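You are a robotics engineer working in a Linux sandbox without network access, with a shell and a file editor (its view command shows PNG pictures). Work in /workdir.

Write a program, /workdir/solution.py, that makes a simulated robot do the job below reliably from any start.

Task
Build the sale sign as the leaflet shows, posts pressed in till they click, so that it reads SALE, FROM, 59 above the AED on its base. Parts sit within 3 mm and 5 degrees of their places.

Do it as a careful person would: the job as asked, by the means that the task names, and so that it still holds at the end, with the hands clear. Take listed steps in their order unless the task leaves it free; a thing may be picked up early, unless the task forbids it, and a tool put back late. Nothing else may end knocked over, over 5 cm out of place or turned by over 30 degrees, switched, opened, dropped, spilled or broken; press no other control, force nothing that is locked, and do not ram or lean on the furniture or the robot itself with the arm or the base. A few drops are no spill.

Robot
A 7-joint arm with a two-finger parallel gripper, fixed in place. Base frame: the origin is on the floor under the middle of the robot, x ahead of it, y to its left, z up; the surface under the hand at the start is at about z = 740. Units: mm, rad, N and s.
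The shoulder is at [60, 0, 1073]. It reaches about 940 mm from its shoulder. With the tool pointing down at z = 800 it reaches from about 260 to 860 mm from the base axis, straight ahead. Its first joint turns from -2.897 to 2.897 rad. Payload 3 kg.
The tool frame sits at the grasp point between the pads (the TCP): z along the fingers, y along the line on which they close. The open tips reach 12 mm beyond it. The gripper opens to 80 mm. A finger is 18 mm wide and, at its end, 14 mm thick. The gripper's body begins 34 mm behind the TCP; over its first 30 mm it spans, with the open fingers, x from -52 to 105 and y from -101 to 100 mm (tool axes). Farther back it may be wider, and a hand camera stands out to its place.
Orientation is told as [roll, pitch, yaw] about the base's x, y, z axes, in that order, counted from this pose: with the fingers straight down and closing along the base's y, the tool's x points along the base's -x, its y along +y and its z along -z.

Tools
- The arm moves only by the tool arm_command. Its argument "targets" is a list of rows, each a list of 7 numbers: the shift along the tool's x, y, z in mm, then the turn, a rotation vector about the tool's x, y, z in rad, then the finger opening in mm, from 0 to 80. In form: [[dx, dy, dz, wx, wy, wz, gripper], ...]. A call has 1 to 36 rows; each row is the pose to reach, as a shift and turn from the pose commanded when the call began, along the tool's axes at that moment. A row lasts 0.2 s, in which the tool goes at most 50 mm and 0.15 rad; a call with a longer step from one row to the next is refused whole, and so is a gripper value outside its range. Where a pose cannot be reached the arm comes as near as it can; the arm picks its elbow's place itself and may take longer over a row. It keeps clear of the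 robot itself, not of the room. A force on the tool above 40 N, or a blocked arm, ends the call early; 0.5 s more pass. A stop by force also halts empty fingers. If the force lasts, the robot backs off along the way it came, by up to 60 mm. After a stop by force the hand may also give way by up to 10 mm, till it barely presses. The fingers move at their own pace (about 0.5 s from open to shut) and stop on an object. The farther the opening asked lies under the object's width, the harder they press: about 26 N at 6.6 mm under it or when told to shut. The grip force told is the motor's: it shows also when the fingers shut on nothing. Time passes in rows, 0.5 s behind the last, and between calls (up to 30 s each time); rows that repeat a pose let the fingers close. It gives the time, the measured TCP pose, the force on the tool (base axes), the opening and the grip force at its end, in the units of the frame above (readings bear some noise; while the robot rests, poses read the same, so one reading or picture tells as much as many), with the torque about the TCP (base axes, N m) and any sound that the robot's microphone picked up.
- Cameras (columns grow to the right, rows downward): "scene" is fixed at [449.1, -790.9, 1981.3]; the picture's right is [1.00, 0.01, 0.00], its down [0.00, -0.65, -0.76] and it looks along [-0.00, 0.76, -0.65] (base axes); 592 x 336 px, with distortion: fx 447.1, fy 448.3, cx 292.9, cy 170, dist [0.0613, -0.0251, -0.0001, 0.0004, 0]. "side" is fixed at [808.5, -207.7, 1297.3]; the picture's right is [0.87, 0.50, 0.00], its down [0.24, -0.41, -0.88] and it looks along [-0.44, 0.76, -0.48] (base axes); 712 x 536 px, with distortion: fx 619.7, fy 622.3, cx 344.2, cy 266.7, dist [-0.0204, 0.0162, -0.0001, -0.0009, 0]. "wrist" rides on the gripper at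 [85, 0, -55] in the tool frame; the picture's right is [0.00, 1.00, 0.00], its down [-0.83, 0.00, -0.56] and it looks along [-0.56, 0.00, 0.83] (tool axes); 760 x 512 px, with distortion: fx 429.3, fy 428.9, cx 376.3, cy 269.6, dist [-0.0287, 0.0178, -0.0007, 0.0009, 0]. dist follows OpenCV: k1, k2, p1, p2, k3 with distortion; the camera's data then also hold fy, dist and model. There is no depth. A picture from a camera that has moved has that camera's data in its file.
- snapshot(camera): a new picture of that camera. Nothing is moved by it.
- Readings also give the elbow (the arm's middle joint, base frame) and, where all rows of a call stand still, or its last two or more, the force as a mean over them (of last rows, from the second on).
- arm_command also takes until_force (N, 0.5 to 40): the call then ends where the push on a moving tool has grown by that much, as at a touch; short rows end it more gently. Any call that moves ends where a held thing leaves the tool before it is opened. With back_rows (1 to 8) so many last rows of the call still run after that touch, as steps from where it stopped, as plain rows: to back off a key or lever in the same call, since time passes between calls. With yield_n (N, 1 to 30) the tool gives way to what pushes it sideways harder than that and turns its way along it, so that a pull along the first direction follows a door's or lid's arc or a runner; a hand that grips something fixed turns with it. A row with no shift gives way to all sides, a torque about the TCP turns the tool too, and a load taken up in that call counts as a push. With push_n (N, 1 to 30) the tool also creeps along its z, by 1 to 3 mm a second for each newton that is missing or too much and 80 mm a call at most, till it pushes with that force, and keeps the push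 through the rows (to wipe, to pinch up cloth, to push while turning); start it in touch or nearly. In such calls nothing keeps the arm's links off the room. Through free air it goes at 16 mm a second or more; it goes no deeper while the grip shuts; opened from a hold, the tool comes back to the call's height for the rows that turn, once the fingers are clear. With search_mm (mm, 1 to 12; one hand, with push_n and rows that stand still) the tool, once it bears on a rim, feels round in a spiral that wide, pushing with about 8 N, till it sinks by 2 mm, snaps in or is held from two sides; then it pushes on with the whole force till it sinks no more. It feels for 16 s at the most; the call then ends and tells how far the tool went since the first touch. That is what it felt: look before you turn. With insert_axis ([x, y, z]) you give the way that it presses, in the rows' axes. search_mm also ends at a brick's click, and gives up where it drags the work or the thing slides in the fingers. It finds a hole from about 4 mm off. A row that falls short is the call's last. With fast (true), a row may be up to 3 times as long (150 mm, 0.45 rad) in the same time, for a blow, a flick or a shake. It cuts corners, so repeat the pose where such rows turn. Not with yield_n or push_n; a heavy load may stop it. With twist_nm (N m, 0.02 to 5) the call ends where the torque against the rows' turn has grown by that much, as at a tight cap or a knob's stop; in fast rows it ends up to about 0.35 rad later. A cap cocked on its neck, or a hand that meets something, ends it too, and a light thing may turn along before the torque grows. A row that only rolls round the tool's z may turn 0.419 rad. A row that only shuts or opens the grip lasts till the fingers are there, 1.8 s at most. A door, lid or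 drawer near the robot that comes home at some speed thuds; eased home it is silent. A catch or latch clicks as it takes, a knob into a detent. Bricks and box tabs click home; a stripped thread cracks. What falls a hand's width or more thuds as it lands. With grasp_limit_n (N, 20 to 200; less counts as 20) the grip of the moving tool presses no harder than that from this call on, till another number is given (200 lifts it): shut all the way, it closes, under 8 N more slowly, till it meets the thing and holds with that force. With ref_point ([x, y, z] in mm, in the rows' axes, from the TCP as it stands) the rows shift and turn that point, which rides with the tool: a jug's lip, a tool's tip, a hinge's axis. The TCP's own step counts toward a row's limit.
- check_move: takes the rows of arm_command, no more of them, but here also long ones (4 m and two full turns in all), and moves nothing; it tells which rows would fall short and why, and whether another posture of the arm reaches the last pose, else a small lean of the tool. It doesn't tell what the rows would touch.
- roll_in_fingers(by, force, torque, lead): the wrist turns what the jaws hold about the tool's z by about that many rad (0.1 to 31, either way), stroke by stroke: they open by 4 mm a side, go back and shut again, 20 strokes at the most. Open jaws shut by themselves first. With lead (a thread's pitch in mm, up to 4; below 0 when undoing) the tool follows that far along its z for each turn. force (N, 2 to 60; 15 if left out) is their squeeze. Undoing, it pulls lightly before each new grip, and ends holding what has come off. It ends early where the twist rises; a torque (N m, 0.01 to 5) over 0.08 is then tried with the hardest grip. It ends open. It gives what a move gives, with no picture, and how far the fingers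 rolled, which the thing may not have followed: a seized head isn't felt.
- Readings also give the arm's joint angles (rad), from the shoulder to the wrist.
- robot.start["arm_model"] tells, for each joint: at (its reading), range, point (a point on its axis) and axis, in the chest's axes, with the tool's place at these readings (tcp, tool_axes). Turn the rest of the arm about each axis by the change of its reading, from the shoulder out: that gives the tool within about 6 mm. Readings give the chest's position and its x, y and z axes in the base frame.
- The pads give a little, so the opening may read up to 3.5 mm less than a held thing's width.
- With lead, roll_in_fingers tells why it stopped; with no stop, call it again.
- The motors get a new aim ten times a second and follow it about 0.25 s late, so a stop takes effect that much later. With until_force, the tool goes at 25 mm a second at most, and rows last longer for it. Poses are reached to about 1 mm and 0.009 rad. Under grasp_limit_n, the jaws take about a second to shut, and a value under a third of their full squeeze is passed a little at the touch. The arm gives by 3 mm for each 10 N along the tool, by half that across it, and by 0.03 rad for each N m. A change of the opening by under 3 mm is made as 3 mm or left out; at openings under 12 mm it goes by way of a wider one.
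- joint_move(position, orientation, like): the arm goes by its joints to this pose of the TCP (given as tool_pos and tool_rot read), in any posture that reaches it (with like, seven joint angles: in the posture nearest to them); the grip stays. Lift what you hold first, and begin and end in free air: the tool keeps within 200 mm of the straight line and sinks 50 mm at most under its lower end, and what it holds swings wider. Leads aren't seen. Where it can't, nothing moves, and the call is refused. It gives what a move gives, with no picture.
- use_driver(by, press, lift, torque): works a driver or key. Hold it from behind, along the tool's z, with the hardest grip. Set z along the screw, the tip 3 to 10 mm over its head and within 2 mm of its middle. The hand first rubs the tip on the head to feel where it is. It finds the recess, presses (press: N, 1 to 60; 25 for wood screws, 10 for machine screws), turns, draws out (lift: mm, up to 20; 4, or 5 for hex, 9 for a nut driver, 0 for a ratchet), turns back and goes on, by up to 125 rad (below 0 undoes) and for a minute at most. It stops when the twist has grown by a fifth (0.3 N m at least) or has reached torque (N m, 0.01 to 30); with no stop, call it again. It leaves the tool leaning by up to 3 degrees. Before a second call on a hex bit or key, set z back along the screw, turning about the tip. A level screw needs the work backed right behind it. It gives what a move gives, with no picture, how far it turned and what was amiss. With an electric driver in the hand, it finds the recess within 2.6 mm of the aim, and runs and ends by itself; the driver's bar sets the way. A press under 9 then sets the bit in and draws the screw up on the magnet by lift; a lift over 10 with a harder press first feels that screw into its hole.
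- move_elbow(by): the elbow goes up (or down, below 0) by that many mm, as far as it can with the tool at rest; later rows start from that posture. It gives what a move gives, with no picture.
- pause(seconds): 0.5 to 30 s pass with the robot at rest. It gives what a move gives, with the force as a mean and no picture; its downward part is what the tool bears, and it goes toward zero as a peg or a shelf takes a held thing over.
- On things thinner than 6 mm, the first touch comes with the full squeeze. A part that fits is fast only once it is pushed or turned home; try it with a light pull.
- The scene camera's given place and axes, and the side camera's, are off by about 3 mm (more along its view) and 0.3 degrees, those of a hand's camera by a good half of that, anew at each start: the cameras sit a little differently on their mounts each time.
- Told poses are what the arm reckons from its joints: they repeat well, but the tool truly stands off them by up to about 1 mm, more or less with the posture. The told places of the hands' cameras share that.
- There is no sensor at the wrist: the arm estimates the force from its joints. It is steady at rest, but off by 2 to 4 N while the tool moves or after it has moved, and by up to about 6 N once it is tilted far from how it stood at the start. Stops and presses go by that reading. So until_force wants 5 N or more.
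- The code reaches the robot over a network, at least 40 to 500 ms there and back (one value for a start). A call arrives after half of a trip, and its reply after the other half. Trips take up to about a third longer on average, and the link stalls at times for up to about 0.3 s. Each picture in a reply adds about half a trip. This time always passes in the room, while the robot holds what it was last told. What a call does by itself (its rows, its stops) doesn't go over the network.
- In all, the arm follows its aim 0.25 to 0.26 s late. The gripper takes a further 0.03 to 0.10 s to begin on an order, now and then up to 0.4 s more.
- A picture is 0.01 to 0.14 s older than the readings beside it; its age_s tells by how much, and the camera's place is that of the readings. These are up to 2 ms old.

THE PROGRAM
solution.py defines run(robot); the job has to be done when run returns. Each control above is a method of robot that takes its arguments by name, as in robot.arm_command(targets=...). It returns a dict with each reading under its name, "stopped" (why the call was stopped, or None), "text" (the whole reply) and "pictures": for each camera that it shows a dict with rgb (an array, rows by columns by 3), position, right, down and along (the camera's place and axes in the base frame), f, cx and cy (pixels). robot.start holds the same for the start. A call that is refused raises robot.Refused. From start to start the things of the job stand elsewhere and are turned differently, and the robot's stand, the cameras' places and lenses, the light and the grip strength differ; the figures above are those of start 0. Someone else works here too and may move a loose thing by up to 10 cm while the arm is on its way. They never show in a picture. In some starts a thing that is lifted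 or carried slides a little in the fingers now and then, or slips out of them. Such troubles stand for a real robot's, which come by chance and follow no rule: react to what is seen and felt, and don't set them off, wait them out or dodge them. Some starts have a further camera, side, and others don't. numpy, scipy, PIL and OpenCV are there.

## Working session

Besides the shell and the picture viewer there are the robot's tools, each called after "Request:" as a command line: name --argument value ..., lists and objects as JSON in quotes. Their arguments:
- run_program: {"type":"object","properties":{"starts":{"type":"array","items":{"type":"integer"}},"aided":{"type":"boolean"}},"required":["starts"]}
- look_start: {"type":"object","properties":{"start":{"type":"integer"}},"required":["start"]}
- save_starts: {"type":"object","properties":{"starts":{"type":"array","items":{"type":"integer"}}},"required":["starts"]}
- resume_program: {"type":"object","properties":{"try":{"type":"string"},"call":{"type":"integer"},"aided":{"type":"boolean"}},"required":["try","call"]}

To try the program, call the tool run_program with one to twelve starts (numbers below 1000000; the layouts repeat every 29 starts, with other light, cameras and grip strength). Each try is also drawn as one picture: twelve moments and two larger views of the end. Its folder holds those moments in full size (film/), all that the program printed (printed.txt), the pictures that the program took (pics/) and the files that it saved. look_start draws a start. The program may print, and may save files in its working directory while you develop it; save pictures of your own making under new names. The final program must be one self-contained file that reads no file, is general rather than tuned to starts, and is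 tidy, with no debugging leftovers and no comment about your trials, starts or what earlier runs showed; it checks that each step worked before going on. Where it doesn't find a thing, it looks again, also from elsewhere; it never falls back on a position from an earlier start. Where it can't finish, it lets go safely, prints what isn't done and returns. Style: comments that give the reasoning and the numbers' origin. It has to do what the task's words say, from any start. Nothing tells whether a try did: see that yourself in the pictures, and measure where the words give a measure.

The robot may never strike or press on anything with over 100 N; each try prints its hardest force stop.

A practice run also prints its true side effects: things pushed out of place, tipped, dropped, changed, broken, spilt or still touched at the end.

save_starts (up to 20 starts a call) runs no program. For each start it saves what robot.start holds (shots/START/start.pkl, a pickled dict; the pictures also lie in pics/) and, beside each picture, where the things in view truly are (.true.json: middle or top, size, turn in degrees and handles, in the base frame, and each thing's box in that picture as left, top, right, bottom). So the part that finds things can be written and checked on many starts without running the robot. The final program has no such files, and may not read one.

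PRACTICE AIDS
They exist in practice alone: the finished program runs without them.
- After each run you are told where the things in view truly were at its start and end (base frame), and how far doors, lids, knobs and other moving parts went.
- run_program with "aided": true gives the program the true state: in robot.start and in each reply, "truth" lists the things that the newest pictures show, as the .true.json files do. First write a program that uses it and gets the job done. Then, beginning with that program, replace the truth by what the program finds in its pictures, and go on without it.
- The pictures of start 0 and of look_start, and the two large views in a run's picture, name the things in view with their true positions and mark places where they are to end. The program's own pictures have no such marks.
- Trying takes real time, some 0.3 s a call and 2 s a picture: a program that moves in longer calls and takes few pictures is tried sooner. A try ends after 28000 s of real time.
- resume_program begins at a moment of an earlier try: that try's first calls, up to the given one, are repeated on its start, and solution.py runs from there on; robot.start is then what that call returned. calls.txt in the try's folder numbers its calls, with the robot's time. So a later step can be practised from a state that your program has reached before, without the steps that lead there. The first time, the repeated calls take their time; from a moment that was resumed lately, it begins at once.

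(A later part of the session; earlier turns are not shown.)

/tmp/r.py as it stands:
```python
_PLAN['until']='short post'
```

```bash
cd /workdir && cp /tmp/final_v58.py solution.py && md5sum solution.py && wc -l solution.py && diff -r src_v58 src | head -150; cat dev/mk164.py; ls runs | tail -8
```

```text
fed5593713d34f460f139cedf3f336b3  solution.py
2308 solution.py
diff -r src_v58/50_plan.py src/50_plan.py
8a9
> TIPS = skin(finger_boxes(0)[::2], 30)       # the corners of the shut pads
diff -r src_v58/60_steps.py src/60_steps.py
308c308
<         face, tips, touches = part.T @ frame @ at(z=half[2]), skin(finger_boxes(0)[::2], 30), []
---
>         face, touches = part.T @ frame @ at(z=half[2]), []
312c312
<             touches.append((np.hypot(x, y) + abs(lean), raised(T, -carry(inv(face) @ T, tips)[:, 2].min() / face[2, 2])))
---
>             touches.append((np.hypot(x, y) + abs(lean), raised(T, -carry(inv(face) @ T, TIPS)[:, 2].min() / face[2, 2])))
372a373,399
>         return None
> 
>     def shove(self, part):
>         """A level push on the end of a part that lies between the rack's rails, till nearly half of it sticks out
>         and can be taken: (descent, goal), or None. Drawn by a press from above, it would take the rack along."""
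>         rack = self.scene.rack
>         points, middle = (carry(inv(rack.T) @ part.T, p) for p in (part.shape.skin, part.shape.middle))
>         if (abs(middle) > RACK.high + (0, 0, 15)).any():
>             return None
>         others, level = self.scene.things(but=[part, rack]), max(points[:, 2].min(), RACK_FLOOR) + 1.5
>         for side in (1, -1) if middle[0] > 0 else (-1, 1):
>             far = RACK.high[0] - 8 - side * middle[0]
>             goal = at(*side * far * rack.T[:3, 0]) @ part.T
>             free = room(line(part.T, goal, 10), part.shape.skin, others)
>             if far < 12 or free.min() < min(free[0] - 1, 4):
>                 continue
>             with self.scene.supposing():
>                 part.T = goal
>                 step = table_step(part, any_grips(part, rough=True))
>                 if not any(self.alone(step, grip) and self.descent(part, grip, step.opening(grip)) for _, grip in step.grips):
>                     continue
>             for lean, yaw, across in grid((0, 0.3, -0.25, 0.5), np.arange(4) * np.pi / 2, (0, -5, 5)):
>                 T = hand_pose(0, middle[1] + across, level, yaw, lean) @ at(9 * np.sign(lean), 0, -12)
>                 T[0, 3] += side * ((side * points[:, 0]).min() - (side * carry(T, TIPS)[:, 0]).max() - 5)      # 5 mm behind the part
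>                 descent = self.descent(part, inv(part.T) @ rack.T @ T, 0)
>                 if descent and self.slide(part, descent, 0, goal):
>                     return descent, goal
diff -r src_v58/80_job.py src/80_job.py
239c239
<         part.lost, self.planner.spurned = False, []
---
>         part.lost = False
251c251,254
<         part.vouched = any(part.off(last @ turn) < 4 for turn in half_turns(part.shape))
---
>         stays = any(part.off(last @ turn) < 4 for turn in half_turns(part.shape))
>         if not (stays and part.vouched):        # a grip gets a second chance, but not a third
>             self.planner.spurned = []
>         part.vouched = stays
278c281
<         thing.T, thing.lost = goal, True
---
>         self.moved(thing, goal)
281a285,303
>     def shove(self, part, descent, goal):
>         arm = self.arm
>         log("shove", part.name, (goal - part.T)[:3, 3], descent.end[:3, 3], descent.end[:3, 0], descent.end[:3, 2])  #DBG
>         arm.jaws(0)
>         self.travel(descent.top, descent.posture)
>         self.went(arm.move(raised(descent.end, 3), 8, until_force=10))
>         arm.move(raised(arm.aim, 0.8 if arm.lower(6, 5, 1) else 3))     # the tips feel for the rack's floor, and stay just off it
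>         log("level", arm.T[:3, 3], arm.force)  #DBG
>         arm.move(goal @ inv(part.T) @ arm.aim, 5, until_force=10)
>         log("shoved", arm.T[:3, 3], arm.force, arm.stopped)  #DBG
>         self.moved(part, goal)
>         self.went(arm.move(raised(arm.aim, 30)))
> 
>     def moved(self, thing, goal):
>         """A thing that was slid has to be found again, and so have those that it may have dragged along."""
>         for other in self.scene.fixtures():
>             other.lost |= not other.on and room([thing.T, goal], thing.shape.skin, [other]).min() < 3
>         thing.T, thing.lost = goal, True
> 
357c379,380
<         return self.make_room(part, lambda: planner.graspable(part), neighbours)
---
>         push = planner.shove(part)
>         return self.shove(part, *push) if push else self.make_room(part, lambda: planner.graspable(part), neighbours)
import sys,pickle,base64,numpy as np
K=pickle.load(open('/workdir/runs/056_start164/kept.pkl','rb')); k=dict(K[61]); k.pop('pic'); k.pop('truth')
k['prints']=K[88]['prints']
st=[list(s) for s in k['state']]
st[0][2]=st[0][2].copy(); st[0][2][:2,3]=(514.3,608.5)
st[2][2]=st[2][2].copy(); st[2][2][:2,3]=(197,655)
print([(s[0],s[1],s[2][:3,3].round()) for s in st])
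k['state']=st
open('/tmp/r.py','w').write('''
import base64
_K=_pk.loads(base64.b64decode(%r))
def _survey(self):
    k=_K; S=self.scene; every=[S.base,S.holder,S.rack,S.bar]+S.parts
    for t,(n,on,local,held) in zip(every,k['state']): t.name,t.on,t.local,t.held=n,None if on is None else every[on],local,False
    S.leaflet=Thing('leaflet',LEAFLET,k['leaflet'][1]); S.room.local=k['room']; self.mount=k['mount']
    for t,p in zip(every,k.get('prints') or []): t.print=p
    F=S.strips[0]; F.on,F.local,F.lost=None,at(230,630,740,-0.75),True
    self.done=[t for t in every if t.on is S.base]; self.arm.grip=0.0 if self.arm.opening<2 else self.arm.opening
    return True
Job.survey=_survey; Job.read_cards=Job.arrange=lambda self: True
_adv=Job.advance
Job.advance=lambda self,step,later: step.part in self.done or _adv(self,step,later)
'''%(base64.b64encode(pickle.dumps(k)),))
061_start201
061_start202
061_start203
061_start204
061_start205
061_start206
061_start207
062_start206
```

```bash
cd /workdir && wc -l src/*.py && cat src/80_job.py
```

```text
    19 src/00_head.py
    67 src/10_geom.py
   153 src/20_parts.py
   363 src/30_vision.py
   192 src/35_lost.py
   232 src/40_scene.py
   201 src/50_plan.py
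   416 src/60_steps.py
    82 src/70_arm.py
   675 src/80_job.py
  2400 total
# ----------------------------------------------------------------------------
# The job
# ----------------------------------------------------------------------------

def nudges(reach, across_only):
    """Offsets at which to feel for an opening, the nearest first. A socket or a groove takes a part from
    1 mm off, so 1.5 mm apart do; the rack's slots have sharp rims and only about 1 mm of play."""
    steps = np.arange(-4, 5)
    points = grid([0], 0.9 * steps) if across_only else grid(steps, steps) @ [[1.5, 0], [0.75, 1.3]]
    points = points[norm(points, axis=1) < reach]
    return points[np.lexsort((np.arctan2(*points.T), norm(points, axis=1).round(1)))]


class Job:
    def __init__(self, robot):
        self.arm, self.scene = Arm(robot), Scene()
        self.kinematics = Kinematics(robot.start)
        self.planner = Planner(self.kinematics, self.scene)
        self.mount = np.eye(4)
        self.load = None        # the part in the hand
        self.taken = None       # its pose there as it was taken,
        self.gripped = None     # and after the slips that were seen since
        self.sides = []         # where the camera saw the middle between the pads, along the tool's y
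        self.targets = []       # (step, place): where it is to go, and failing that, where else
        self.homes = {}         # where things stood before they were slid
        self.bumps = 0
        self.steps, self.done = [], []

    # ---- getting about

    def look(self):
        return View(self.arm.picture(), self.arm.opening, self.mount)

    def unload(self, on, local):
        """The load is out of the hand: in a known place, or else lost."""
        part, self.load = self.load, None
        for thing in self.scene.things():
            thing.vouched = False
        part.held, part.lost = False, on is None
        part.on, part.local = on, local

    def went(self, arrived):
        """Checks a move, and that the load is still there."""
        arm, part, why = self.arm, self.load, self.arm.stopped
        if part and "left the tool" in (why or ""):
            arm.rest(1.5)       # till the fingers have shut
        if part and arm.opening < 1.2:
            fallen = arm.T @ part.T         # till it is found, it is taken to have come straight down
            self.unload(None, raised(fallen, TABLE - carry(fallen, part.shape.skin)[:, 2].min()))
            raise Trouble(f"the {part.name} slipped out of the fingers")
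        if not arrived:
            # Something is not as it was thought to be: all that is near the hand is looked at anew.
            self.bumps += 1
            if self.bumps > 5:
                raise GiveUp("the arm keeps meeting something")
            for thing in self.scene.fixtures():
                thing.lost |= thing is not part and not thing.on and norm(thing.T[:2, 3] - arm.T[:2, 3]) < 250
            raise Trouble(f"a move ended early ({why})")

    def travel(self, goal, posture):
        arm, forward = self.arm, self.kinematics.forward
        loads = [None]
        if self.load:       # if possible it goes so high that it clears things even if it sinks in the fingers
            points = carry(self.load.T, self.load.shape.skin)
            loads = [np.vstack([points, points - SINKING * arm.T[2, :3]]), points]
        things = self.scene.things(but=[self.load])
        way = next(filter(None, (self.kinematics.route(arm.q, posture, max(arm.grip, arm.opening), things, load) for load in loads)), None)
        if way is None:
            self.planner.spurned.append(goal)
            raise Trouble("there is no free way")
        log("way", len(way), [round(forward(q)[0][2, 3]) for q in way], posture)  #DBG
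        rise, sink = (forward(way[i])[0][:3, 3] - forward(q)[0][:3, 3] for i, q in ((0, arm.q), (-1, posture)))
        if norm(rise) > 10:
            self.went(arm.move(at(*rise) @ arm.aim))
        mishap(self, "carry", way)  #DBG
        for start, end in zip(way, way[1:]):
            # In short pieces a joint move keeps to the way that was checked. An upright hand may spin freely.
            lean = norm(forward(np.array([start, end]))[:, :2, 2], axis=1).max()
            pieces = int((abs(end - start) * np.r_[np.ones(6), 1.5 * lean]).max() / 0.9) + 1
            for q in np.linspace(start, end, pieces + 1)[1:]:
                _STATE["leg"] = (arm.q, q)  #DBG
                try:
                    self.went(arm.jump(at(*sink) @ goal if np.allclose(q, way[-1]) else forward(q)[0], q))
                except arm.robot.Refused as refusal:
                    self.kinematics.refused.append(posture)
                    raise Trouble(f"a move was refused ({refusal})") from refusal
        if norm(sink) > 10:
            if self.load and self.slipped(self.look()):
                raise Trouble(f"the {self.load.name} has shifted in the fingers")
            self.went(arm.move(goal, 15, until_force=15))
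        else:
            arm.rest()
            self.went(True)

    def view_of(self, point, bearings, slants, distances):
        """A picture of a point from the first of these bearings that can be had, or None."""
        spot = self.planner.viewpoint(np.array(point), bearings, slants, distances, max(self.arm.grip, self.arm.opening), self.load)
        if spot is None:
            return None
        self.travel(*spot)
        return self.look()

    def bearing(self, point):
        return np.arctan2(*(point[:2] - self.kinematics.shoulder[:2])[::-1])

    def views_round(self, point, distances, turns=(0, 1.3, -1.3)):
        """Pictures of a point from several sides."""
        views = [self.view_of(point, self.bearing(point) + turn + np.array([0, -0.3, 0.3, -0.6]) * (np.sign(turn) or 1),
                              (0.45, 0.3, 0.6), distances) for turn in turns]
        return [view for view in views if view]

    def sweeps(self):
        """Overviews of all that is in reach; if asked for more, from farther out and round.

        They are taken from high above, which is clear of all things on the table, found or not.
        """
        for bearings, radius, height in (((1.35, 0.95, 0.55, 0.15, -0.25), 440, 550), ((-0.7, -0.1, 0.35, 0.75, 1.15, 1.6), 560, 480)):
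            views, things = [], self.scene.things(but=[self.load])
            for bearing in bearings:
                T = at(*self.kinematics.shoulder[:2], yaw=bearing) @ hand_pose(radius, 0, TABLE + height, pitch=-0.05)
                found = hand_room([T], 80, things)[0] > 20 and self.kinematics.follow([T], things)
                if found:
                    self.travel(T, found[1][0])
                    views.append(self.look())
            yield views

    # ---- finding things

    def survey(self):
        scene, views = self.scene, [self.look()]
        if self.arm.T[2, 3] < TABLE + 450:
            self.went(self.arm.move(raised(self.arm.aim, 100)))
        for more in self.sweeps():
            views += more
            scene.leaflet = find_leaflet(views)
            missing = [t for t in (scene.base, scene.rack, scene.holder, scene.bar) if t.local is None and not scene.locate(views, t)]
            scene.room.local = find_table(views, self.kinematics.shoulder, scene.fixtures())
            if scene.leaflet and not missing:
                break
        if missing:
            raise Trouble("cannot find the " + ", ".join(thing.name for thing in missing))
        views += self.calibrate()
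        for view in views:
            view.mount = self.mount
        for thing in (scene.rack, scene.holder, scene.bar):
            scene.refine(views, thing, 8, 1.5)
        compare(self)  #DBG
        return True

    def calibrate(self):
        """Views of the base from all round show how the camera truly sits on the hand, and which side is the front."""
        scene, base = self.scene, self.scene.base
        middle, views = carry(base.T, [0, 0, 20]), []
        sides = yaw_of(base.T) + np.pi / 2 * np.arange(4)
        for side in sorted(sides, key=lambda b: wrap(b - self.bearing(middle) - 0.785)):
            views.append(self.view_of(middle, side + np.array([0, 0.3, -0.3, 0.6, -0.6]), (0.5, 0.35, 0.2), (290, 330, 250, 380)))
        views = [view for view in views if view]
        if len(views) < 2:
            raise Trouble("cannot get views of the base")
        scene.refine(views, base, 8, 2)
        share, _ = fit_edges(views, [base], ON_TABLE, scene.things(), (8, 6, 4, 3, 2, 2), (2, 2, 2, 0.004, 0.004, 0.004))
        log("mount", len(views), share, untwist(views[0].mount) * (1, 1, 1, 1e3, 1e3, 1e3))  #DBG
        if share < 0.45 or not scene.face_base(views):
            base.lost = True
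            raise Trouble("cannot make out the base")
        self.mount = views[0].mount
        return views

    def read_cards(self):
        rack = self.scene.rack
        for turn in (0, 0.4, -0.4):
            bearings = yaw_of(rack.T) + np.pi / 2 + turn + np.array([0, 0.25, -0.25, 0.5, -0.5])
            view = self.view_of(carry(rack.T, [0, 40, 50]), bearings, (0.85, 0.7), (330, 400, 470))
            if view:
                self.check(view, rack)
                if self.scene.read_numbers([view]):
                    return True
        raise Trouble("cannot read the cards")

    def check(self, view, thing):
        """Measures a thing anew. If it is not about where it was, it will have to be looked for."""
        before, scene = thing.T, self.scene
        if thing in (scene.base, scene.holder, scene.rack):
            # The bar in the hand hides all of the base but one end, which does not tell how it is turned.
            share = scene.refine([view], thing, 4, 1, turns=self.load is not scene.bar)
        else:
            share = scene.refine_part([view], thing)
        log("check", thing.name, share, untwist(inv(before) @ thing.T) * (1, 1, 1, 1e3, 1e3, 1e3))  #DBG
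        if share < (0.5 if thing.on or thing in (scene.holder, scene.rack) else 0.38):       # black or bare metal shows fewer edges
            thing.T, thing.lost = before, not thing.vouched
            if thing.lost:
                raise Trouble(f"the {thing.name} is not where it was")

    def find_again(self, thing):
        """Looks for a thing that stands on the table near where it was, from one side after the other."""
        last, middle, views = thing.T, thing.T[:3, 3], []
        for turn in (0, 0.7, -0.7):
            views += self.views_round(middle, (480, 420, 540), [turn])
            if views and self.scene.locate(views, thing, lambda x, y: np.hypot(x - middle[0], y - middle[1]) < 160):
                log("found again", thing.name, thing.T[:3, 3] - middle)  #DBG
                break
        else:
            if not any(self.scene.locate(views, thing) for views in self.sweeps()):
                raise Trouble(f"cannot find the {thing.name}")
        thing.lost, thing.vouched = False, thing.off(last) < 3

    def search(self, step):
        """Looks for a part that has fallen or moved: round where it was, else all over the table; then from close by."""
        scene, part, arm = self.scene, step.part, self.arm
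        last, spot = part.T, carry(part.T, part.shape.middle)
        log("search", part.name, spot)  #DBG
        if not arm.grip:
            arm.jaws(30)
        for place in step.places if part.shape not in POSTS else ():      # over its place, it may have fallen right in
            if norm(carry(scene.base.T @ place, part.shape.middle)[:2] - spot[:2]) < 10 and self.verify(step, place):
                return
        guesses = [last] + [other.carrier.T @ place for other, place in self.targets[:3] if other.part is part and other.carrier is not TABLE_TOP]

        def found(views):
            if len(views) < 2:
                return False
            scene.review(views, but=part)
            part.on, part.local = None, None
            share = find_fallen(views, part, scene.things(), guesses)
            log("found", len(views), share, part.local is not None and carry(part.T, (part.shape.low + part.shape.high) / 2), true_of(part))  #DBG
            if share < 0.4:
                part.local = last
            return share >= 0.4

        wide = [self.views_round(np.r_[spot[:2], TABLE + 20], (430, 380, 480))]
        for views in itertools.chain(wide, self.sweeps()):
            if found(views):
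                guesses = [part.T]
                close = self.views_round(carry(part.T, part.shape.middle), (270, 310, 360, 420))
                if found(close if len(close) > 1 else close + views):
                    break
        else:
            raise GiveUp(f"cannot find the {part.name}")
        part.lost = False
        if part is scene.bar:       # its holes go right through, so either side may be up
            part.T = max(part.T @ half_turns(BAR), key=lambda T: T[2, 2])
        scene.lay_flat(close, part)
        if part.shape in CARDS:
            scene.orient(close + views, part)
            facing = np.arctan2(*part.T[1::-1, 1]) + np.array([0, 0.4, -0.4, 0.8, -0.8])
            for bearings in (facing, facing + np.pi):
                if not part.read and abs(part.T[2, 1]) < 0.5:       # it stands, so either face can be looked at
                    view = self.view_of(carry(part.T, part.shape.middle), bearings, (0.7, 0.55), (300, 380))
                    close += [view] * bool(view)
                    scene.orient(close, part)
        stays = any(part.off(last @ turn) < 4 for turn in half_turns(part.shape))
        if not (stays and part.vouched):        # a grip gets a second chance, but not a third
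            self.planner.spurned = []
        part.vouched = stays
        if part.read:
            scene.seat(part)
        for place in step.places if part.read and part.shape not in POSTS else ():
            if part.off(scene.base.T @ place) < 3:
                self.accept(part, place)
        log("lies", part.on and part.on.name, part.read, part.T[2, :3], carry(part.T, part.shape.middle))  #DBG

    # ---- sliding things within reach

    def slide(self, thing, plan):
        descent, opening, goal = plan
        arm, handle = self.arm, inv(thing.T) @ descent.end
        self.homes.setdefault(thing, thing.T)
        log("slide", thing.name, carry(goal, thing.shape.middle) - carry(thing.T, thing.shape.middle), opening, descent.end[:3, 2])  #DBG
        arm.jaws(opening)
        self.travel(descent.top, descent.posture)
        if opening:
            self.check(self.look(), thing)
        self.went(arm.move(thing.T @ handle, 8, until_force=10))
        if opening:
            arm.shut(gently=False)
            arm.move(goal @ inv(thing.T) @ arm.aim, 6)
        else:
            arm.lower(12, 6)
            arm.wipe(goal @ inv(thing.T) @ arm.aim, 8)
        log("slid", arm.T[:3, 3], arm.force, arm.opening)  #DBG
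< truncated lines 292-396 >
...tiff plates, 3 mm thick
        log("plan", step.carrier.name, transfer.cost, grip[:3, 3], grip[:3, 2], transfer.place[:3, 3], (step.carrier.T @ transfer.place @ grip)[:3, 2])  #DBG
        arm.jaws(opening)
        if step.carrier is not TABLE_TOP and not (part.on and step.carrier is scene.base):
            # A leaning hand will not see where the part goes in, and the bar will hide it.
            for view in self.views_round(carry(step.carrier.T @ transfer.place, [0, 0, 0]), (300, 360, 420), [0]):
                self.check(view, step.carrier)
        try:
            self.travel(transfer.descent.top, transfer.descent.posture)
            view = self.look()
            for thing in filter(None, (part.on, part)):
                self.check(view, thing)
            goal = raised(part.T @ grip, 3 * edgewise)
            above = raised(goal, arm.aim[2, 3] - goal[2, 3])
            if norm(untwist(inv(arm.aim) @ above) * (1, 1, 1, 50, 50, 50)) > 2.5:
                self.went(arm.move(above, 8, until_force=10))
            if not arm.move(goal, 8, until_force=10):
                part.lost = True
                arm.move(above, 8)
                raise Trouble(f"the hand met something at the {part.name}")
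        except Trouble:
            self.planner.spurned += [transfer.descent.end] * (not part.on and part is not scene.bar)
            raise
        if edgewise and arm.lower(6, 5, 1):        # the tips feel for the table, and stay just off it
            arm.move(raised(arm.aim, 0.8))
        view = self.look()
        if part.on:
            scene.refine_part([view], part)
        arm.shut(gently=edgewise)
        if arm.stopped:     # the tips have scraped on something
            arm.move(raised(arm.aim, 0.7))
            arm.shut(gently=edgewise)
        width = arm.opening
        if not 0.85 * span - 1 < width < span + 1.5:
            log("opening", arm.opening)  #DBG
            arm.jaws(opening)
            part.lost = True
            raise Trouble(f"the fingers missed the {part.name}")

        aside = table_step(part, [])
        home = Step(part, part.on, [], [], TENON if part.on is scene.holder else RAIL_TOP - RACK_FLOOR) if part.on else aside
        origin = inv(home.carrier.T) @ part.T
        self.targets = [(step, transfer.place)] * 2 + [(home, origin)] + [(aside, place) for place in self.planner.table_places(part)]
        # Shutting sets the part square between the pads.
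        seen = untwist(inv(view.hand) @ part.T @ grip)
        log("grasp off", seen * (1, 1, 1, 1e3, 1e3, 1e3), arm.opening)  #DBG
        self.gripped = self.taken = twist(seen * (1, 0, 1, 0, 1, 0)) @ inv(grip)
        self.load, part.on, part.held, part.local = part, None, True, self.gripped
        mishap(self, "lift")  #DBG
        free = not arm.lower(-35, 15, 5)
        self.went(True)
        if not free or (step.carrier is not TABLE_TOP and (abs(arm.opening - width) > 2 or self.slipped(self.look()))):
            print(f"The {part.name} has shifted in the fingers, so it is set down and taken anew.")
            log("SLIPPED")  #DBG
            self.targets[:3] = self.targets[2], self.targets[0]
            if self.enter(home, origin, 0):
                self.went(arm.move(raised(arm.aim, 30)))

    def slipped(self, view, probed=False):
        """Measures the load in the hand, and tells whether it has moved there."""
        part = self.load
        part.T = at(y=np.median(self.sides or [0])) @ self.gripped
        share = self.scene.refine_held(view, part, self.taken @ inv(self.gripped), probed)
        if part.shape in POSTS and share > 0.6:
            self.sides.append(carry(part.T @ inv(self.gripped), [0, 0, 30])[1])
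        log("load", share, untwist(part.T @ inv(self.gripped)) * (1, 1, 1, 1e3, 1e3, 1e3), part.off(self.gripped))  #DBG
        moved = norm((part.corners() - part.corners(self.gripped))[:, ::2], axis=1).max() > 5
        if moved:
            self.gripped = twist(untwist(part.T @ inv(self.gripped)) * (1, 0, 1, 0, 1, 0)) @ self.gripped
        return moved

    def put(self, step, place):
        """Takes the load to a place and puts it in. Tells whether that could be done."""
        arm, part, carrier = self.arm, step.part, step.carrier
        for _ in range(3):
            insertion = self.planner.insertion(step, place, inv(self.gripped), lenient=True)
            if insertion is None:
                return False
            self.travel(insertion.top, insertion.posture)
            view = self.look()
            if not self.slipped(view):
                break
        # If the camera looks down, it sees the part and its place together, and their errors cancel.
        sighted = carrier is not TABLE_TOP and min(arm.T[2, 2], view.told[2, 2]) < -0.85
        if not sighted:
            part.T = self.gripped
        for height in (7, 4, 2, 2) if sighted else (4,):
            if sighted:
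                self.check(view, carrier)
            goal = raised(carrier.T @ place, step.entry + height)
            off = untwist(inv(goal) @ view.hand @ part.T)
            log("off", off * (1, 1, 1, 1e3, 1e3, 1e3))  #DBG
            if sighted and height < 7 and max(norm(off[:2]), abs(off[5]) * part.shape.high[0]) < 0.7:
                break
            touched = not arm.move(arm.aim @ inv(view.hand) @ goal @ inv(part.T), 3, until_force=8)
            self.went(True)
            if touched:
                break
            view = self.look()
        entered = self.enter(step, place, insertion.end[2, 3] - (insertion.top[2, 3] - step.entry - 15), view)
        self.went(arm.move(raised(arm.aim, max(insertion.top[2, 3] - arm.aim[2, 3], 10))))
        return entered

    def enter(self, step, place, slide, before=None):
        """Lowers the load from above its entry till `slide` short of its place, feeling about where it
        does not go in at once, and lets go. Tells whether it went in. `before` is the last picture of it."""
        arm, part, scene = self.arm, step.part, self.scene
        home, post = step.carrier.T @ place, part.shape in POSTS
        # Below this height it is in. A bar with one end on top of its pin stops the hand some 4 mm too high.
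        down = slide + (0.6 * step.entry if step.carrier is not scene.base else 3 if part is scene.bar else 4)

        def height():
            return part.corners(arm.T @ part.T)[:, 2].min() - part.corners(home)[:, 2].min()

        hover, arm.clicked = arm.aim, False
        for number, nudge in enumerate(nudges(5 if post or step.carrier is scene.rack else 3.1, step.carrier is scene.rack)):
            if post and number % 5 == 1:        # it may have sunk in the fingers since, or swung on the rim
                view = self.look()
                if self.slipped(view) or self.slipped(view, probed=True):
                    return False
            if number:
                arm.move(at(*step.carrier.T[:2, :2] @ nudge) @ hover, 3, until_force=12)
            caught = False
            if step.carrier is scene.base and not post:
                # Where a card or the bar catches on a post, it swings in the fingers with hardly any force.
                # The bar goes all the way before the look: its rounded edges would hide a lesser swing.
                caught = arm.lower(height() + (4 if part is scene.bar else PROBE - step.entry), 8, 3)
                self.went(True)
                view = self.look()
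                if not unmoved(before, view, part) and self.slipped(view, probed=True):
                    return False
            # A card that runs in its grooves may rub hard enough to stop the hand; it then only has to go on.
            for _ in range(3 if step.carrier is scene.base and part.shape in CARDS else 1):
                stopped = caught or arm.lower(height() - slide + (4 if slide < 1 else 0), 8, 3)
                self.went(True)
                if not stopped or height() < slide + 4:
                    break
            log("down", nudge, stopped, height(), slide)  #DBG
            if step.carrier is TABLE_TOP:
                break
            if step.carrier is scene.rack and number % 4 == 0 and height() > 0.6 * step.entry and arm.opening < 10:
                arm.feel(4, 8)      # also finds a slot that is a little askew; a card held by its edges would only swing
                self.went(True)
                log("felt", height(), arm.stopped)  #DBG
            if post and 3 < height() < step.entry - 3.5:
                # It has found the mouth. Either it rubs, or it hangs lower than was seen and is at its catch already.
                extra, force = (8, 22) if step.carrier is scene.base else (0, 14)     # the arm gives by 3 mm for each 10 N
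                arm.lower(height() + extra, force, 1.5)
                self.went(True)
            if post and arm.clicked or height() < down:
                break
            hover = raised(hover, max(arm.T[2, 3] + 3 - hover[2, 3], 0))
            self.went(not arm.lower(arm.aim[2, 3] - hover[2, 3], 30, 5))
        else:
            return False
        if post and step.carrier is scene.base:
            if not self.press():
                return False
            self.done.append(part)
        arm.jaws(step.opening(inv(self.gripped)))
        # In the sign, or back where it came from, it is as expected; elsewhere it has to be looked at.
        if step.carrier is scene.base or (step.carrier is not TABLE_TOP and not step.grips):
            self.unload(step.carrier, place)
        else:
            self.unload(None, home)
        return True

    def press(self):
        """Presses a post till it clicks; that takes 12 to 18 N. If no click is heard, a light pull tells."""
        arm = self.arm
        for force in (20, 28, 35):
            arm.lower(16, force, 1.5)
            self.went(True)
            log("press", force, arm.clicked)  #DBG
            if arm.clicked:
                return True
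        arm.move(raised(arm.aim, 2))
        fast = arm.lower(-8, 8, 1)
        if not fast:
            arm.lower(-TENON, 15)
        return fast

    def sign_view(self):
        """A picture of the sign's front."""
        base = self.scene.base
        front = yaw_of(base.T) + np.pi / 2 + np.array([0, 0.35, -0.35, 0.7, -0.7])
        view = self.view_of(carry(base.T, [0, 0, 120]), front, (0.9, 0.75, 0.6, 0.45), (370, 430, 320))
        view = view or self.view_of(carry(base.T, [0, 0, 120]), front + np.pi, (0.9, 0.75, 0.6, 0.45), (370, 430, 320))
        if view is None:
            raise Trouble("cannot get a view of the sign")
        self.check(view, base)
        return view

    def verify(self, step, place):
        """Looks whether a card or the bar sits in its place."""
        part, view = step.part, self.sign_view()
        with self.scene.supposing():
            part.on, part.local = self.scene.base, place
            seated = self.scene.seated(view, part)
        if seated:
            self.accept(part, place)
        return seated

    def accept(self, part, place):
        part.on, part.local, part.lost = self.scene.base, place, False
        self.done.append(part)

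    def advance(self, step, later):
        """Does the next thing that the step's part needs. Tells whether it is in its place."""
        part = step.part
        if part.held:
            if not self.targets:
                raise GiveUp(f"the {part.name} cannot be put down")
            if not self.put(*self.targets[0]):
                del self.targets[0]
        elif part.lost:
            self.search(step)
        elif part.on is self.scene.base:
            part.lost = not self.verify(step, part.local)
        else:
            transfer = self.plan(step, later)
            if transfer:
                self.take(transfer)
        return part in self.done

    def persist(self, action, tries, part=None):
        """Repeats an action till it tells that it is done. Things that have moved are found again first."""
        reason = "it took too many tries"
        for _ in range(tries):
            try:
                for thing in self.scene.fixtures():
                    if thing.lost and thing is not part:
                        self.find_again(thing)
                if action():
                    return
            except Trouble as trouble:
                if reason != str(trouble):
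                    print(f"Trying again: {trouble}.")
                reason = str(trouble)
                log("TROUBLE", trouble)  #DBG
        raise GiveUp(reason)

    def inspect(self):
        """A last look at the sign, which also leaves the hand clear of it. The posts have clicked, and carry all the rest."""
        view = self.sign_view()
        self.done = [part for part in self.done if part.shape in POSTS or self.scene.seated(view, part)]
        return True

    def build(self):
        scene, base = self.scene, self.scene.base
        self.persist(self.survey, 3)
        self.persist(self.read_cards, 3)
        five, nine = (next(card for card in scene.numbers if card.name == name) for name in "59")
        outer = (-POST_X, POST_X)
        # In the leaflet's order. Each card comes to stand on the one below it.
        self.steps = [post_step(scene.posts[0], base, outer), post_step(scene.posts[1], base, [0]), post_step(scene.posts[2], base, outer),
                      card_step(five, base, -POST_X / 2, 0), card_step(nine, base, POST_X / 2, 0),
                      card_step(scene.strips[0], base, 0, 100), card_step(scene.strips[1], base, 0, 140), bar_step(scene.bar, base)]
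        self.persist(self.arrange, 8)
        for i, step in enumerate(self.steps):
            log("==", step.part.name)  #DBG
            if step.part.name == _PLAN.get("until"): return  #DBG
            self.persist(functools.partial(self.advance, step, self.steps[i + 1:]), 40, step.part)
        self.persist(self.tidy, 6)
        self.persist(self.inspect, 3)

    def withdraw(self):
        """Ends safely: what is still held is set down, and the hand goes up."""
        for target in [target for target in self.targets if target[0].carrier is not self.scene.base][:5]:
            with contextlib.suppress(Trouble, GiveUp, self.arm.robot.Refused):
                if self.load:
                    self.put(*target)
        if self.load:
            self.arm.lower(300, 8, 5)
        self.arm.jaws(40)
        self.arm.lower(-120, 15, 5)


def run(robot):
    job = Job(robot)
    try:
        job.build()
    except Exception as reason:     # whatever ends the job, the hand has to let go safely
        print(f"Cannot go on: {reason}.")
        log("GIVEUP", reason, __import__("traceback").format_exc())  #DBG
        job.look()  #DBG
        job.withdraw()
    finally:  #DBG
        finish()  #DBG
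    missing = [step.part.name for step in job.steps if step.part not in job.done] if job.steps else ["all parts"]
    print("Not in place: " + ", ".join(missing) + "." if missing else "The sign is built.")
```

```bash
cd /workdir && cat dev/dbg.py; ls runs/062_start206 runs/061_start206; sed -n 215,300p runs/061_start206/calls.txt | cut -c1-150
```

```text
import pickle as _pk, time as _time
np.set_printoptions(precision=2, suppress=True, linewidth=200)
_LOG=[]; _KEPT=[]; _STATE={'t':0,'truth':None}
def _fmt(a):
    if isinstance(a,(float,np.floating)): return '%.2f'%a
    if isinstance(a,np.ndarray): return '['+' '.join('%.1f'%x if abs(x)>=10 else '%.2f'%x for x in a.ravel())+']'
    if isinstance(a,(list,tuple)): return '('+' '.join(_fmt(x) for x in a)+')'
    return str(a)
def log(*a): _LOG.append('%5.0f #%d '%(_STATE['t'],len(_KEPT)-1)+' '.join(_fmt(x) for x in a))
def odd(r):
    _STATE['t']=r['time_s']
    extra=[l for l in r['text'].split('\n') if l.split(':')[0] not in ('time_s','tool_pos','tool_rot','contact_force','torque','opening','finger_force','joint angles','elbow','chest position','chest axes','mean force','stops so far') and not l.startswith('joints allow') and 'changed by as much' not in l and l.strip()]
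    if extra: log('  !!',extra)
    leg=_STATE.pop('leg',None)
    if leg and r['stopped']: log('  LEG',leg[0],leg[1],np.array(r['joint angles']))
def _picture(self):
    r=self.robot.snapshot(camera='wrist'); _STATE['truth']=r.get('truth'); return r['pictures']['wrist']
Arm.picture=_picture
def keep(job,view):
    p=dict(view.lens); p['rgb']=cv2.imencode('.png',p['rgb'])[1]
    S=job.scene; every=[S.base,S.holder,S.rack,S.bar]+S.parts
    _KEPT.append(dict(pic=p,opening=view.opening,mount=view.mount,q=job.arm.q,T=job.arm.T,truth=_STATE['truth'],t=_STATE['t'],prints=[t.print for t in every] if any(t.lost for t in every) else None,room=S.room.local,flags=[(t.lost,t.read) for t in every],leaflet=S.leaflet and (S.leaflet.shape.boxes,S.leaflet.T),
        state=[(t.name,None if t.on is None else every.index(t.on),t.local,t.held) for t in every]))
def compare(job):
    T=_STATE['truth']
    if not T: return
    for t in (T if isinstance(T,list) else T['things']):
        for n,th in (('sign base',job.scene.base),('post holder',job.scene.holder),('card rack',job.scene.rack),('black top bar',job.scene.bar)):
            if t['name']==n and not th.held and th.local is not None: log('truth',n,th.T[:2,3]-t['centre'][:2],np.degrees(wrap(yaw_of(th.T)-np.radians(t['yaw']))))
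def finish():
    import resource; log('rss',resource.getrusage(resource.RUSAGE_SELF).ru_maxrss//1000)
    open('log.txt','w').write('\n'.join(_LOG)+'\n'); _pk.dump(_KEPT,open('kept.pkl','wb'))
_NAMES={'first long post':'long post','second long post':'long post','short post':'short post','5':'five','9':'nine','FROM':'red word','SALE':'white word','top bar':'top bar'}
def true_of(part):
    T=[t for t in (_STATE['truth'] or []) if _NAMES.get(part.name,'?') in t['name']]
    if part.local is not None: T=sorted(T,key=lambda t:norm(t['centre']-carry(part.T,part.shape.middle)))[:1]
    return [(np.array(t['centre']),t['tilt']) for t in T]
_PLAN={'drop':0.0,'slide':0.0,'only':None}; _HAD=set()
def mishap(job,when,way=None):
    part,arm=job.load,job.arm
    if part is None or (part.name,when) in _HAD: return
    _HAD.add((part.name,when))
    if _PLAN['only'] and part.name not in _PLAN['only']: return
    rng=np.random.default_rng(int(abs(job.scene.base.T[0,3])*1000)+len(_HAD))
    if when=='lift' and rng.random()<_PLAN['slide']:
        s=rng.uniform(5,14 if part.shape in CARDS else 11 if part.shape is BAR else 23); th=rng.normal()*0.02
        arm.jaws(arm.opening+5); arm.move(raised(arm.aim,s)@twist([0,0,0,0,th,0])); arm.jaws(0); log('FORCED SLIDE',s,th*1e3)
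    if when=='carry' and rng.random()<_PLAN.get(part.name,_PLAN['drop']):
        f=rng.uniform(0.15,0.9); K=job.kinematics; q=way[0]+f*(way[1]-way[0]); T=K.forward(q)[0]; arm.jump(T,q)
        d=unit(K.forward(q+0.05*(way[1]-way[0]))[0][:3,3]-T[:3,3])*rng.uniform(3,12); d=inv(T)[:3,:3]@d
        rows=[[*(d*(i+1)).tolist(),0,0,0,0 if i<1 else arm.opening+8] for i in range(4)]
        arm.aim=arm.aim@twist(rows[-1][:6]); arm.note(arm.robot.arm_command(targets=rows)); arm.grip=1.; arm.jaws(0); log('FORCED DROP',f,arm.T[:3,3]); job.went(True)
_look=Job.look
def _kept_look(self):
    view=_look(self); keep(self,view); return view
Job.look=_kept_look
runs/061_start206:
calls.txt
film
film.png
pics
printed.txt
solution.py

runs/062_start206:
calls.txt
film
film.png
kept.pkl
log.txt
pics
printed.txt
solution.py
215 365.8 s arm_command
216 367.1 s arm_command
217 370.7 s joint_move
218 371.8 s pause
219 372.0 s snapshot
220 374.3 s joint_move
221 376.9 s arm_command
222 377.1 s snapshot
223 381.2 s arm_command
224 381.4 s snapshot
225 382.6 s arm_command
226 384.8 s arm_command
227 385.0 s snapshot
228 386.8 s arm_command
229 388.9 s pause
230 390.0 s arm_command
231 392.9 s joint_move
232 394.0 s pause
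233 394.2 s snapshot
234 397.0 s joint_move
235 398.1 s pause
236 398.3 s snapshot
237 402.9 s joint_move
238 404.0 s pause
239 404.2 s snapshot
240 410.9 s joint_move
241 412.1 s pause
242 412.2 s snapshot
243 414.9 s joint_move
244 416.0 s pause
245 416.2 s snapshot
246 420.4 s joint_move
247 421.5 s pause
248 421.7 s snapshot
249 436.3 s arm_command
250 438.2 s joint_move
251 439.4 s pause
252 439.5 s snapshot
253 444.5 s arm_command
254 445.6 s arm_command
255 452.0 s arm_command
256 453.0 s arm_command
257 454.1 s arm_command
258 455.3 s arm_command
259 458.8 s joint_move
260 460.0 s pause
261 460.1 s snapshot
262 466.0 s arm_command
263 468.1 s joint_move
264 469.2 s pause
265 469.3 s snapshot
266 472.7 s joint_move
267 474.9 s joint_move
268 477.6 s arm_command
269 477.8 s snapshot
270 480.3 s joint_move
271 482.6 s joint_move
272 483.7 s pause
273 483.9 s snapshot
274 486.7 s joint_move
275 487.8 s pause
276 488.0 s snapshot
277 492.6 s joint_move
278 493.7 s pause
279 493.8 s snapshot
280 500.8 s joint_move
281 502.0 s pause
282 502.1 s snapshot
283 504.8 s joint_move
284 505.9 s pause
285 506.1 s snapshot
286 510.3 s joint_move
287 511.4 s pause
288 511.5 s snapshot
289 520.5 s arm_command
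290 522.6 s joint_move
291 523.8 s pause
292 526.0 s arm_command
293 527.4 s arm_command
294 532.7 s arm_command
295 533.5 s arm_command
296 534.6 s arm_command
297 535.7 s arm_command
298 537.4 s joint_move
299 538.5 s pause
300 538.6 s snapshot
```

```bash
cd /workdir && sed -n 288,400p src/80_job.py
```

```text
        arm.jaws(0)
        self.travel(descent.top, descent.posture)
        self.went(arm.move(raised(descent.end, 3), 8, until_force=10))
        arm.move(raised(arm.aim, 0.8 if arm.lower(6, 5, 1) else 3))     # the tips feel for the rack's floor, and stay just off it
        log("level", arm.T[:3, 3], arm.force)  #DBG
        arm.move(goal @ inv(part.T) @ arm.aim, 5, until_force=10)
        log("shoved", arm.T[:3, 3], arm.force, arm.stopped)  #DBG
        self.moved(part, goal)
        self.went(arm.move(raised(arm.aim, 30)))

    def moved(self, thing, goal):
        """A thing that was slid has to be found again, and so have those that it may have dragged along."""
        for other in self.scene.fixtures():
            other.lost |= not other.on and room([thing.T, goal], thing.shape.skin, [other]).min() < 3
        thing.T, thing.lost = goal, True

    def make_room(self, thing, good, neighbours=()):
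        """Slides a thing till good() holds; if it is hemmed in, one of the neighbours gives way first."""
        planner = self.planner
        plan = planner.shift(thing, good)
        if plan:
            return self.slide(thing, plan)
        for other in neighbours:
            with self.scene.supposing():
                other.local = None
                ideal = planner.shift(thing, good)
            aside = ideal and planner.shift(other, lambda: planner.shift(thing, good, [ideal[-1]]))
            if aside:
                return self.slide(other, aside)
        if thing in self.scene.parts:       # a fallen part may have to be worked out of its corner bit by bit
            before = planner.openness(carry(thing.T, thing.shape.middle), thing)
            plan = planner.shift(thing, lambda: planner.openness(carry(thing.T, thing.shape.middle), thing) > before + 20)
            if plan:
                return self.slide(thing, plan)
        raise GiveUp(f"the {thing.name} cannot be brought within reach")

    def arrange(self):
        """The base and the bar are brought within reach first, while nothing stands in the way."""
        scene, planner, steps = self.scene, self.planner, self.steps
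        if not planner.placeable(steps):
            return self.make_room(scene.base, lambda: planner.placeable(steps, 8), [scene.bar])
        good = functools.partial(planner.all_roomy, steps[-1:], steps[:-1])
        plan = not good() and planner.shift(scene.bar, good)
        return self.slide(scene.bar, plan) if plan else True

    def tidy(self):
        """The rack and the holder go back if they had to be slid far."""
        for thing in (self.scene.rack, self.scene.holder):
            home = self.homes.get(thing)
            if home is not None and thing.off(home) > 42:
                goals = [between(home, thing.T, share) for share in np.arange(0, 35, 5) / thing.off(home)]
                # Just short of home will do, and is easier to reach. If it cannot turn where it stands, it is drawn clear first.
                shifts = [at(*shift) @ thing.T for shift in grid(*[np.arange(-60, 61, 10)] * 2)]
                misses = [norm(thing.corners(T) - thing.corners(home), axis=1).max() for T in shifts]
                nearer = [shifts[i] for i in np.argsort(misses) if misses[i] < thing.off(home) - 8]
                plan = self.planner.shift(thing, lambda: True, goals[::-1][2:] + goals[::-1][:2] + nearer, [home])
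                if plan is None:
                    raise GiveUp(f"the {thing.name} cannot be slid back")
                return self.slide(thing, plan)
        return True

    # ---- taking and placing

    def plan(self, step, later):
        """The next transfer for the step's part. If it is out of reach, it is slid nearer instead."""
        scene, planner, part = self.scene, self.planner, step.part
        step = planner.vacant(step)

        def leaves_room(place):
            with scene.supposing():
                part.on, part.local = scene.base, place
                return planner.possible(later[:2])

        if part is scene.posts[0]:      # the other posts must still be able to go in beside it
            step.places = list(filter(leaves_room, step.places)) or step.places
        as_it_came = part.on or (part is scene.bar and part.T[2, 2] > 0.999)
        transfer = planner.transfer(step) if as_it_came else planner.detour(step)
        if transfer and transfer.dead_end and part is not scene.bar:
            # If the part would only stand there as it stands here, its store is fetched nearer instead.
            alike = (abs((transfer.step.carrier.T @ transfer.place - part.T)[2]) < (0.15, 0.15, 0.15, 4)).all()
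            fetch = alike and planner.fetch_store(step, transfer)
            if fetch:
                part.lost = transfer.step.carrier is not TABLE_TOP
                return self.slide(*fetch)
        if transfer:
            return transfer
        carrier = part.on or part
        neighbours = [t for t in scene.fixtures() if t not in (carrier, scene.base)]
        if as_it_came:
            steps = [step] + [s for s in later if s.part.on is carrier]
            return self.make_room(carrier, lambda: planner.all_roomy(steps), neighbours)
        push = planner.shove(part)
        return self.shove(part, *push) if push else self.make_room(part, lambda: planner.graspable(part), neighbours)

    def take(self, transfer):
        arm, scene, step, grip = self.arm, self.scene, transfer.step, transfer.grip
        part, span, opening = step.part, step.span(grip), step.opening(grip)
        edgewise = part.shape in CARDS and span > 10        # the cards are stiff plates, 3 mm thick
        log("plan", step.carrier.name, transfer.cost, grip[:3, 3], grip[:3, 2], transfer.place[:3, 3], (step.carrier.T @ transfer.place @ grip)[:3, 2])  #DBG
        arm.jaws(opening)
        if step.carrier is not TABLE_TOP and not (part.on and step.carrier is scene.base):
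            # A leaning hand will not see where the part goes in, and the bar will hide it.
            for view in self.views_round(carry(step.carrier.T @ transfer.place, [0, 0, 0]), (300, 360, 420), [0]):
                self.check(view, step.carrier)
        try:
            self.travel(transfer.descent.top, transfer.descent.posture)
            view = self.look()
            for thing in filter(None, (part.on, part)):
                self.check(view, thing)
            goal = raised(part.T @ grip, 3 * edgewise)
            above = raised(goal, arm.aim[2, 3] - goal[2, 3])
            if norm(untwist(inv(arm.aim) @ above) * (1, 1, 1, 50, 50, 50)) > 2.5:
                self.went(arm.move(above, 8, until_force=10))
```

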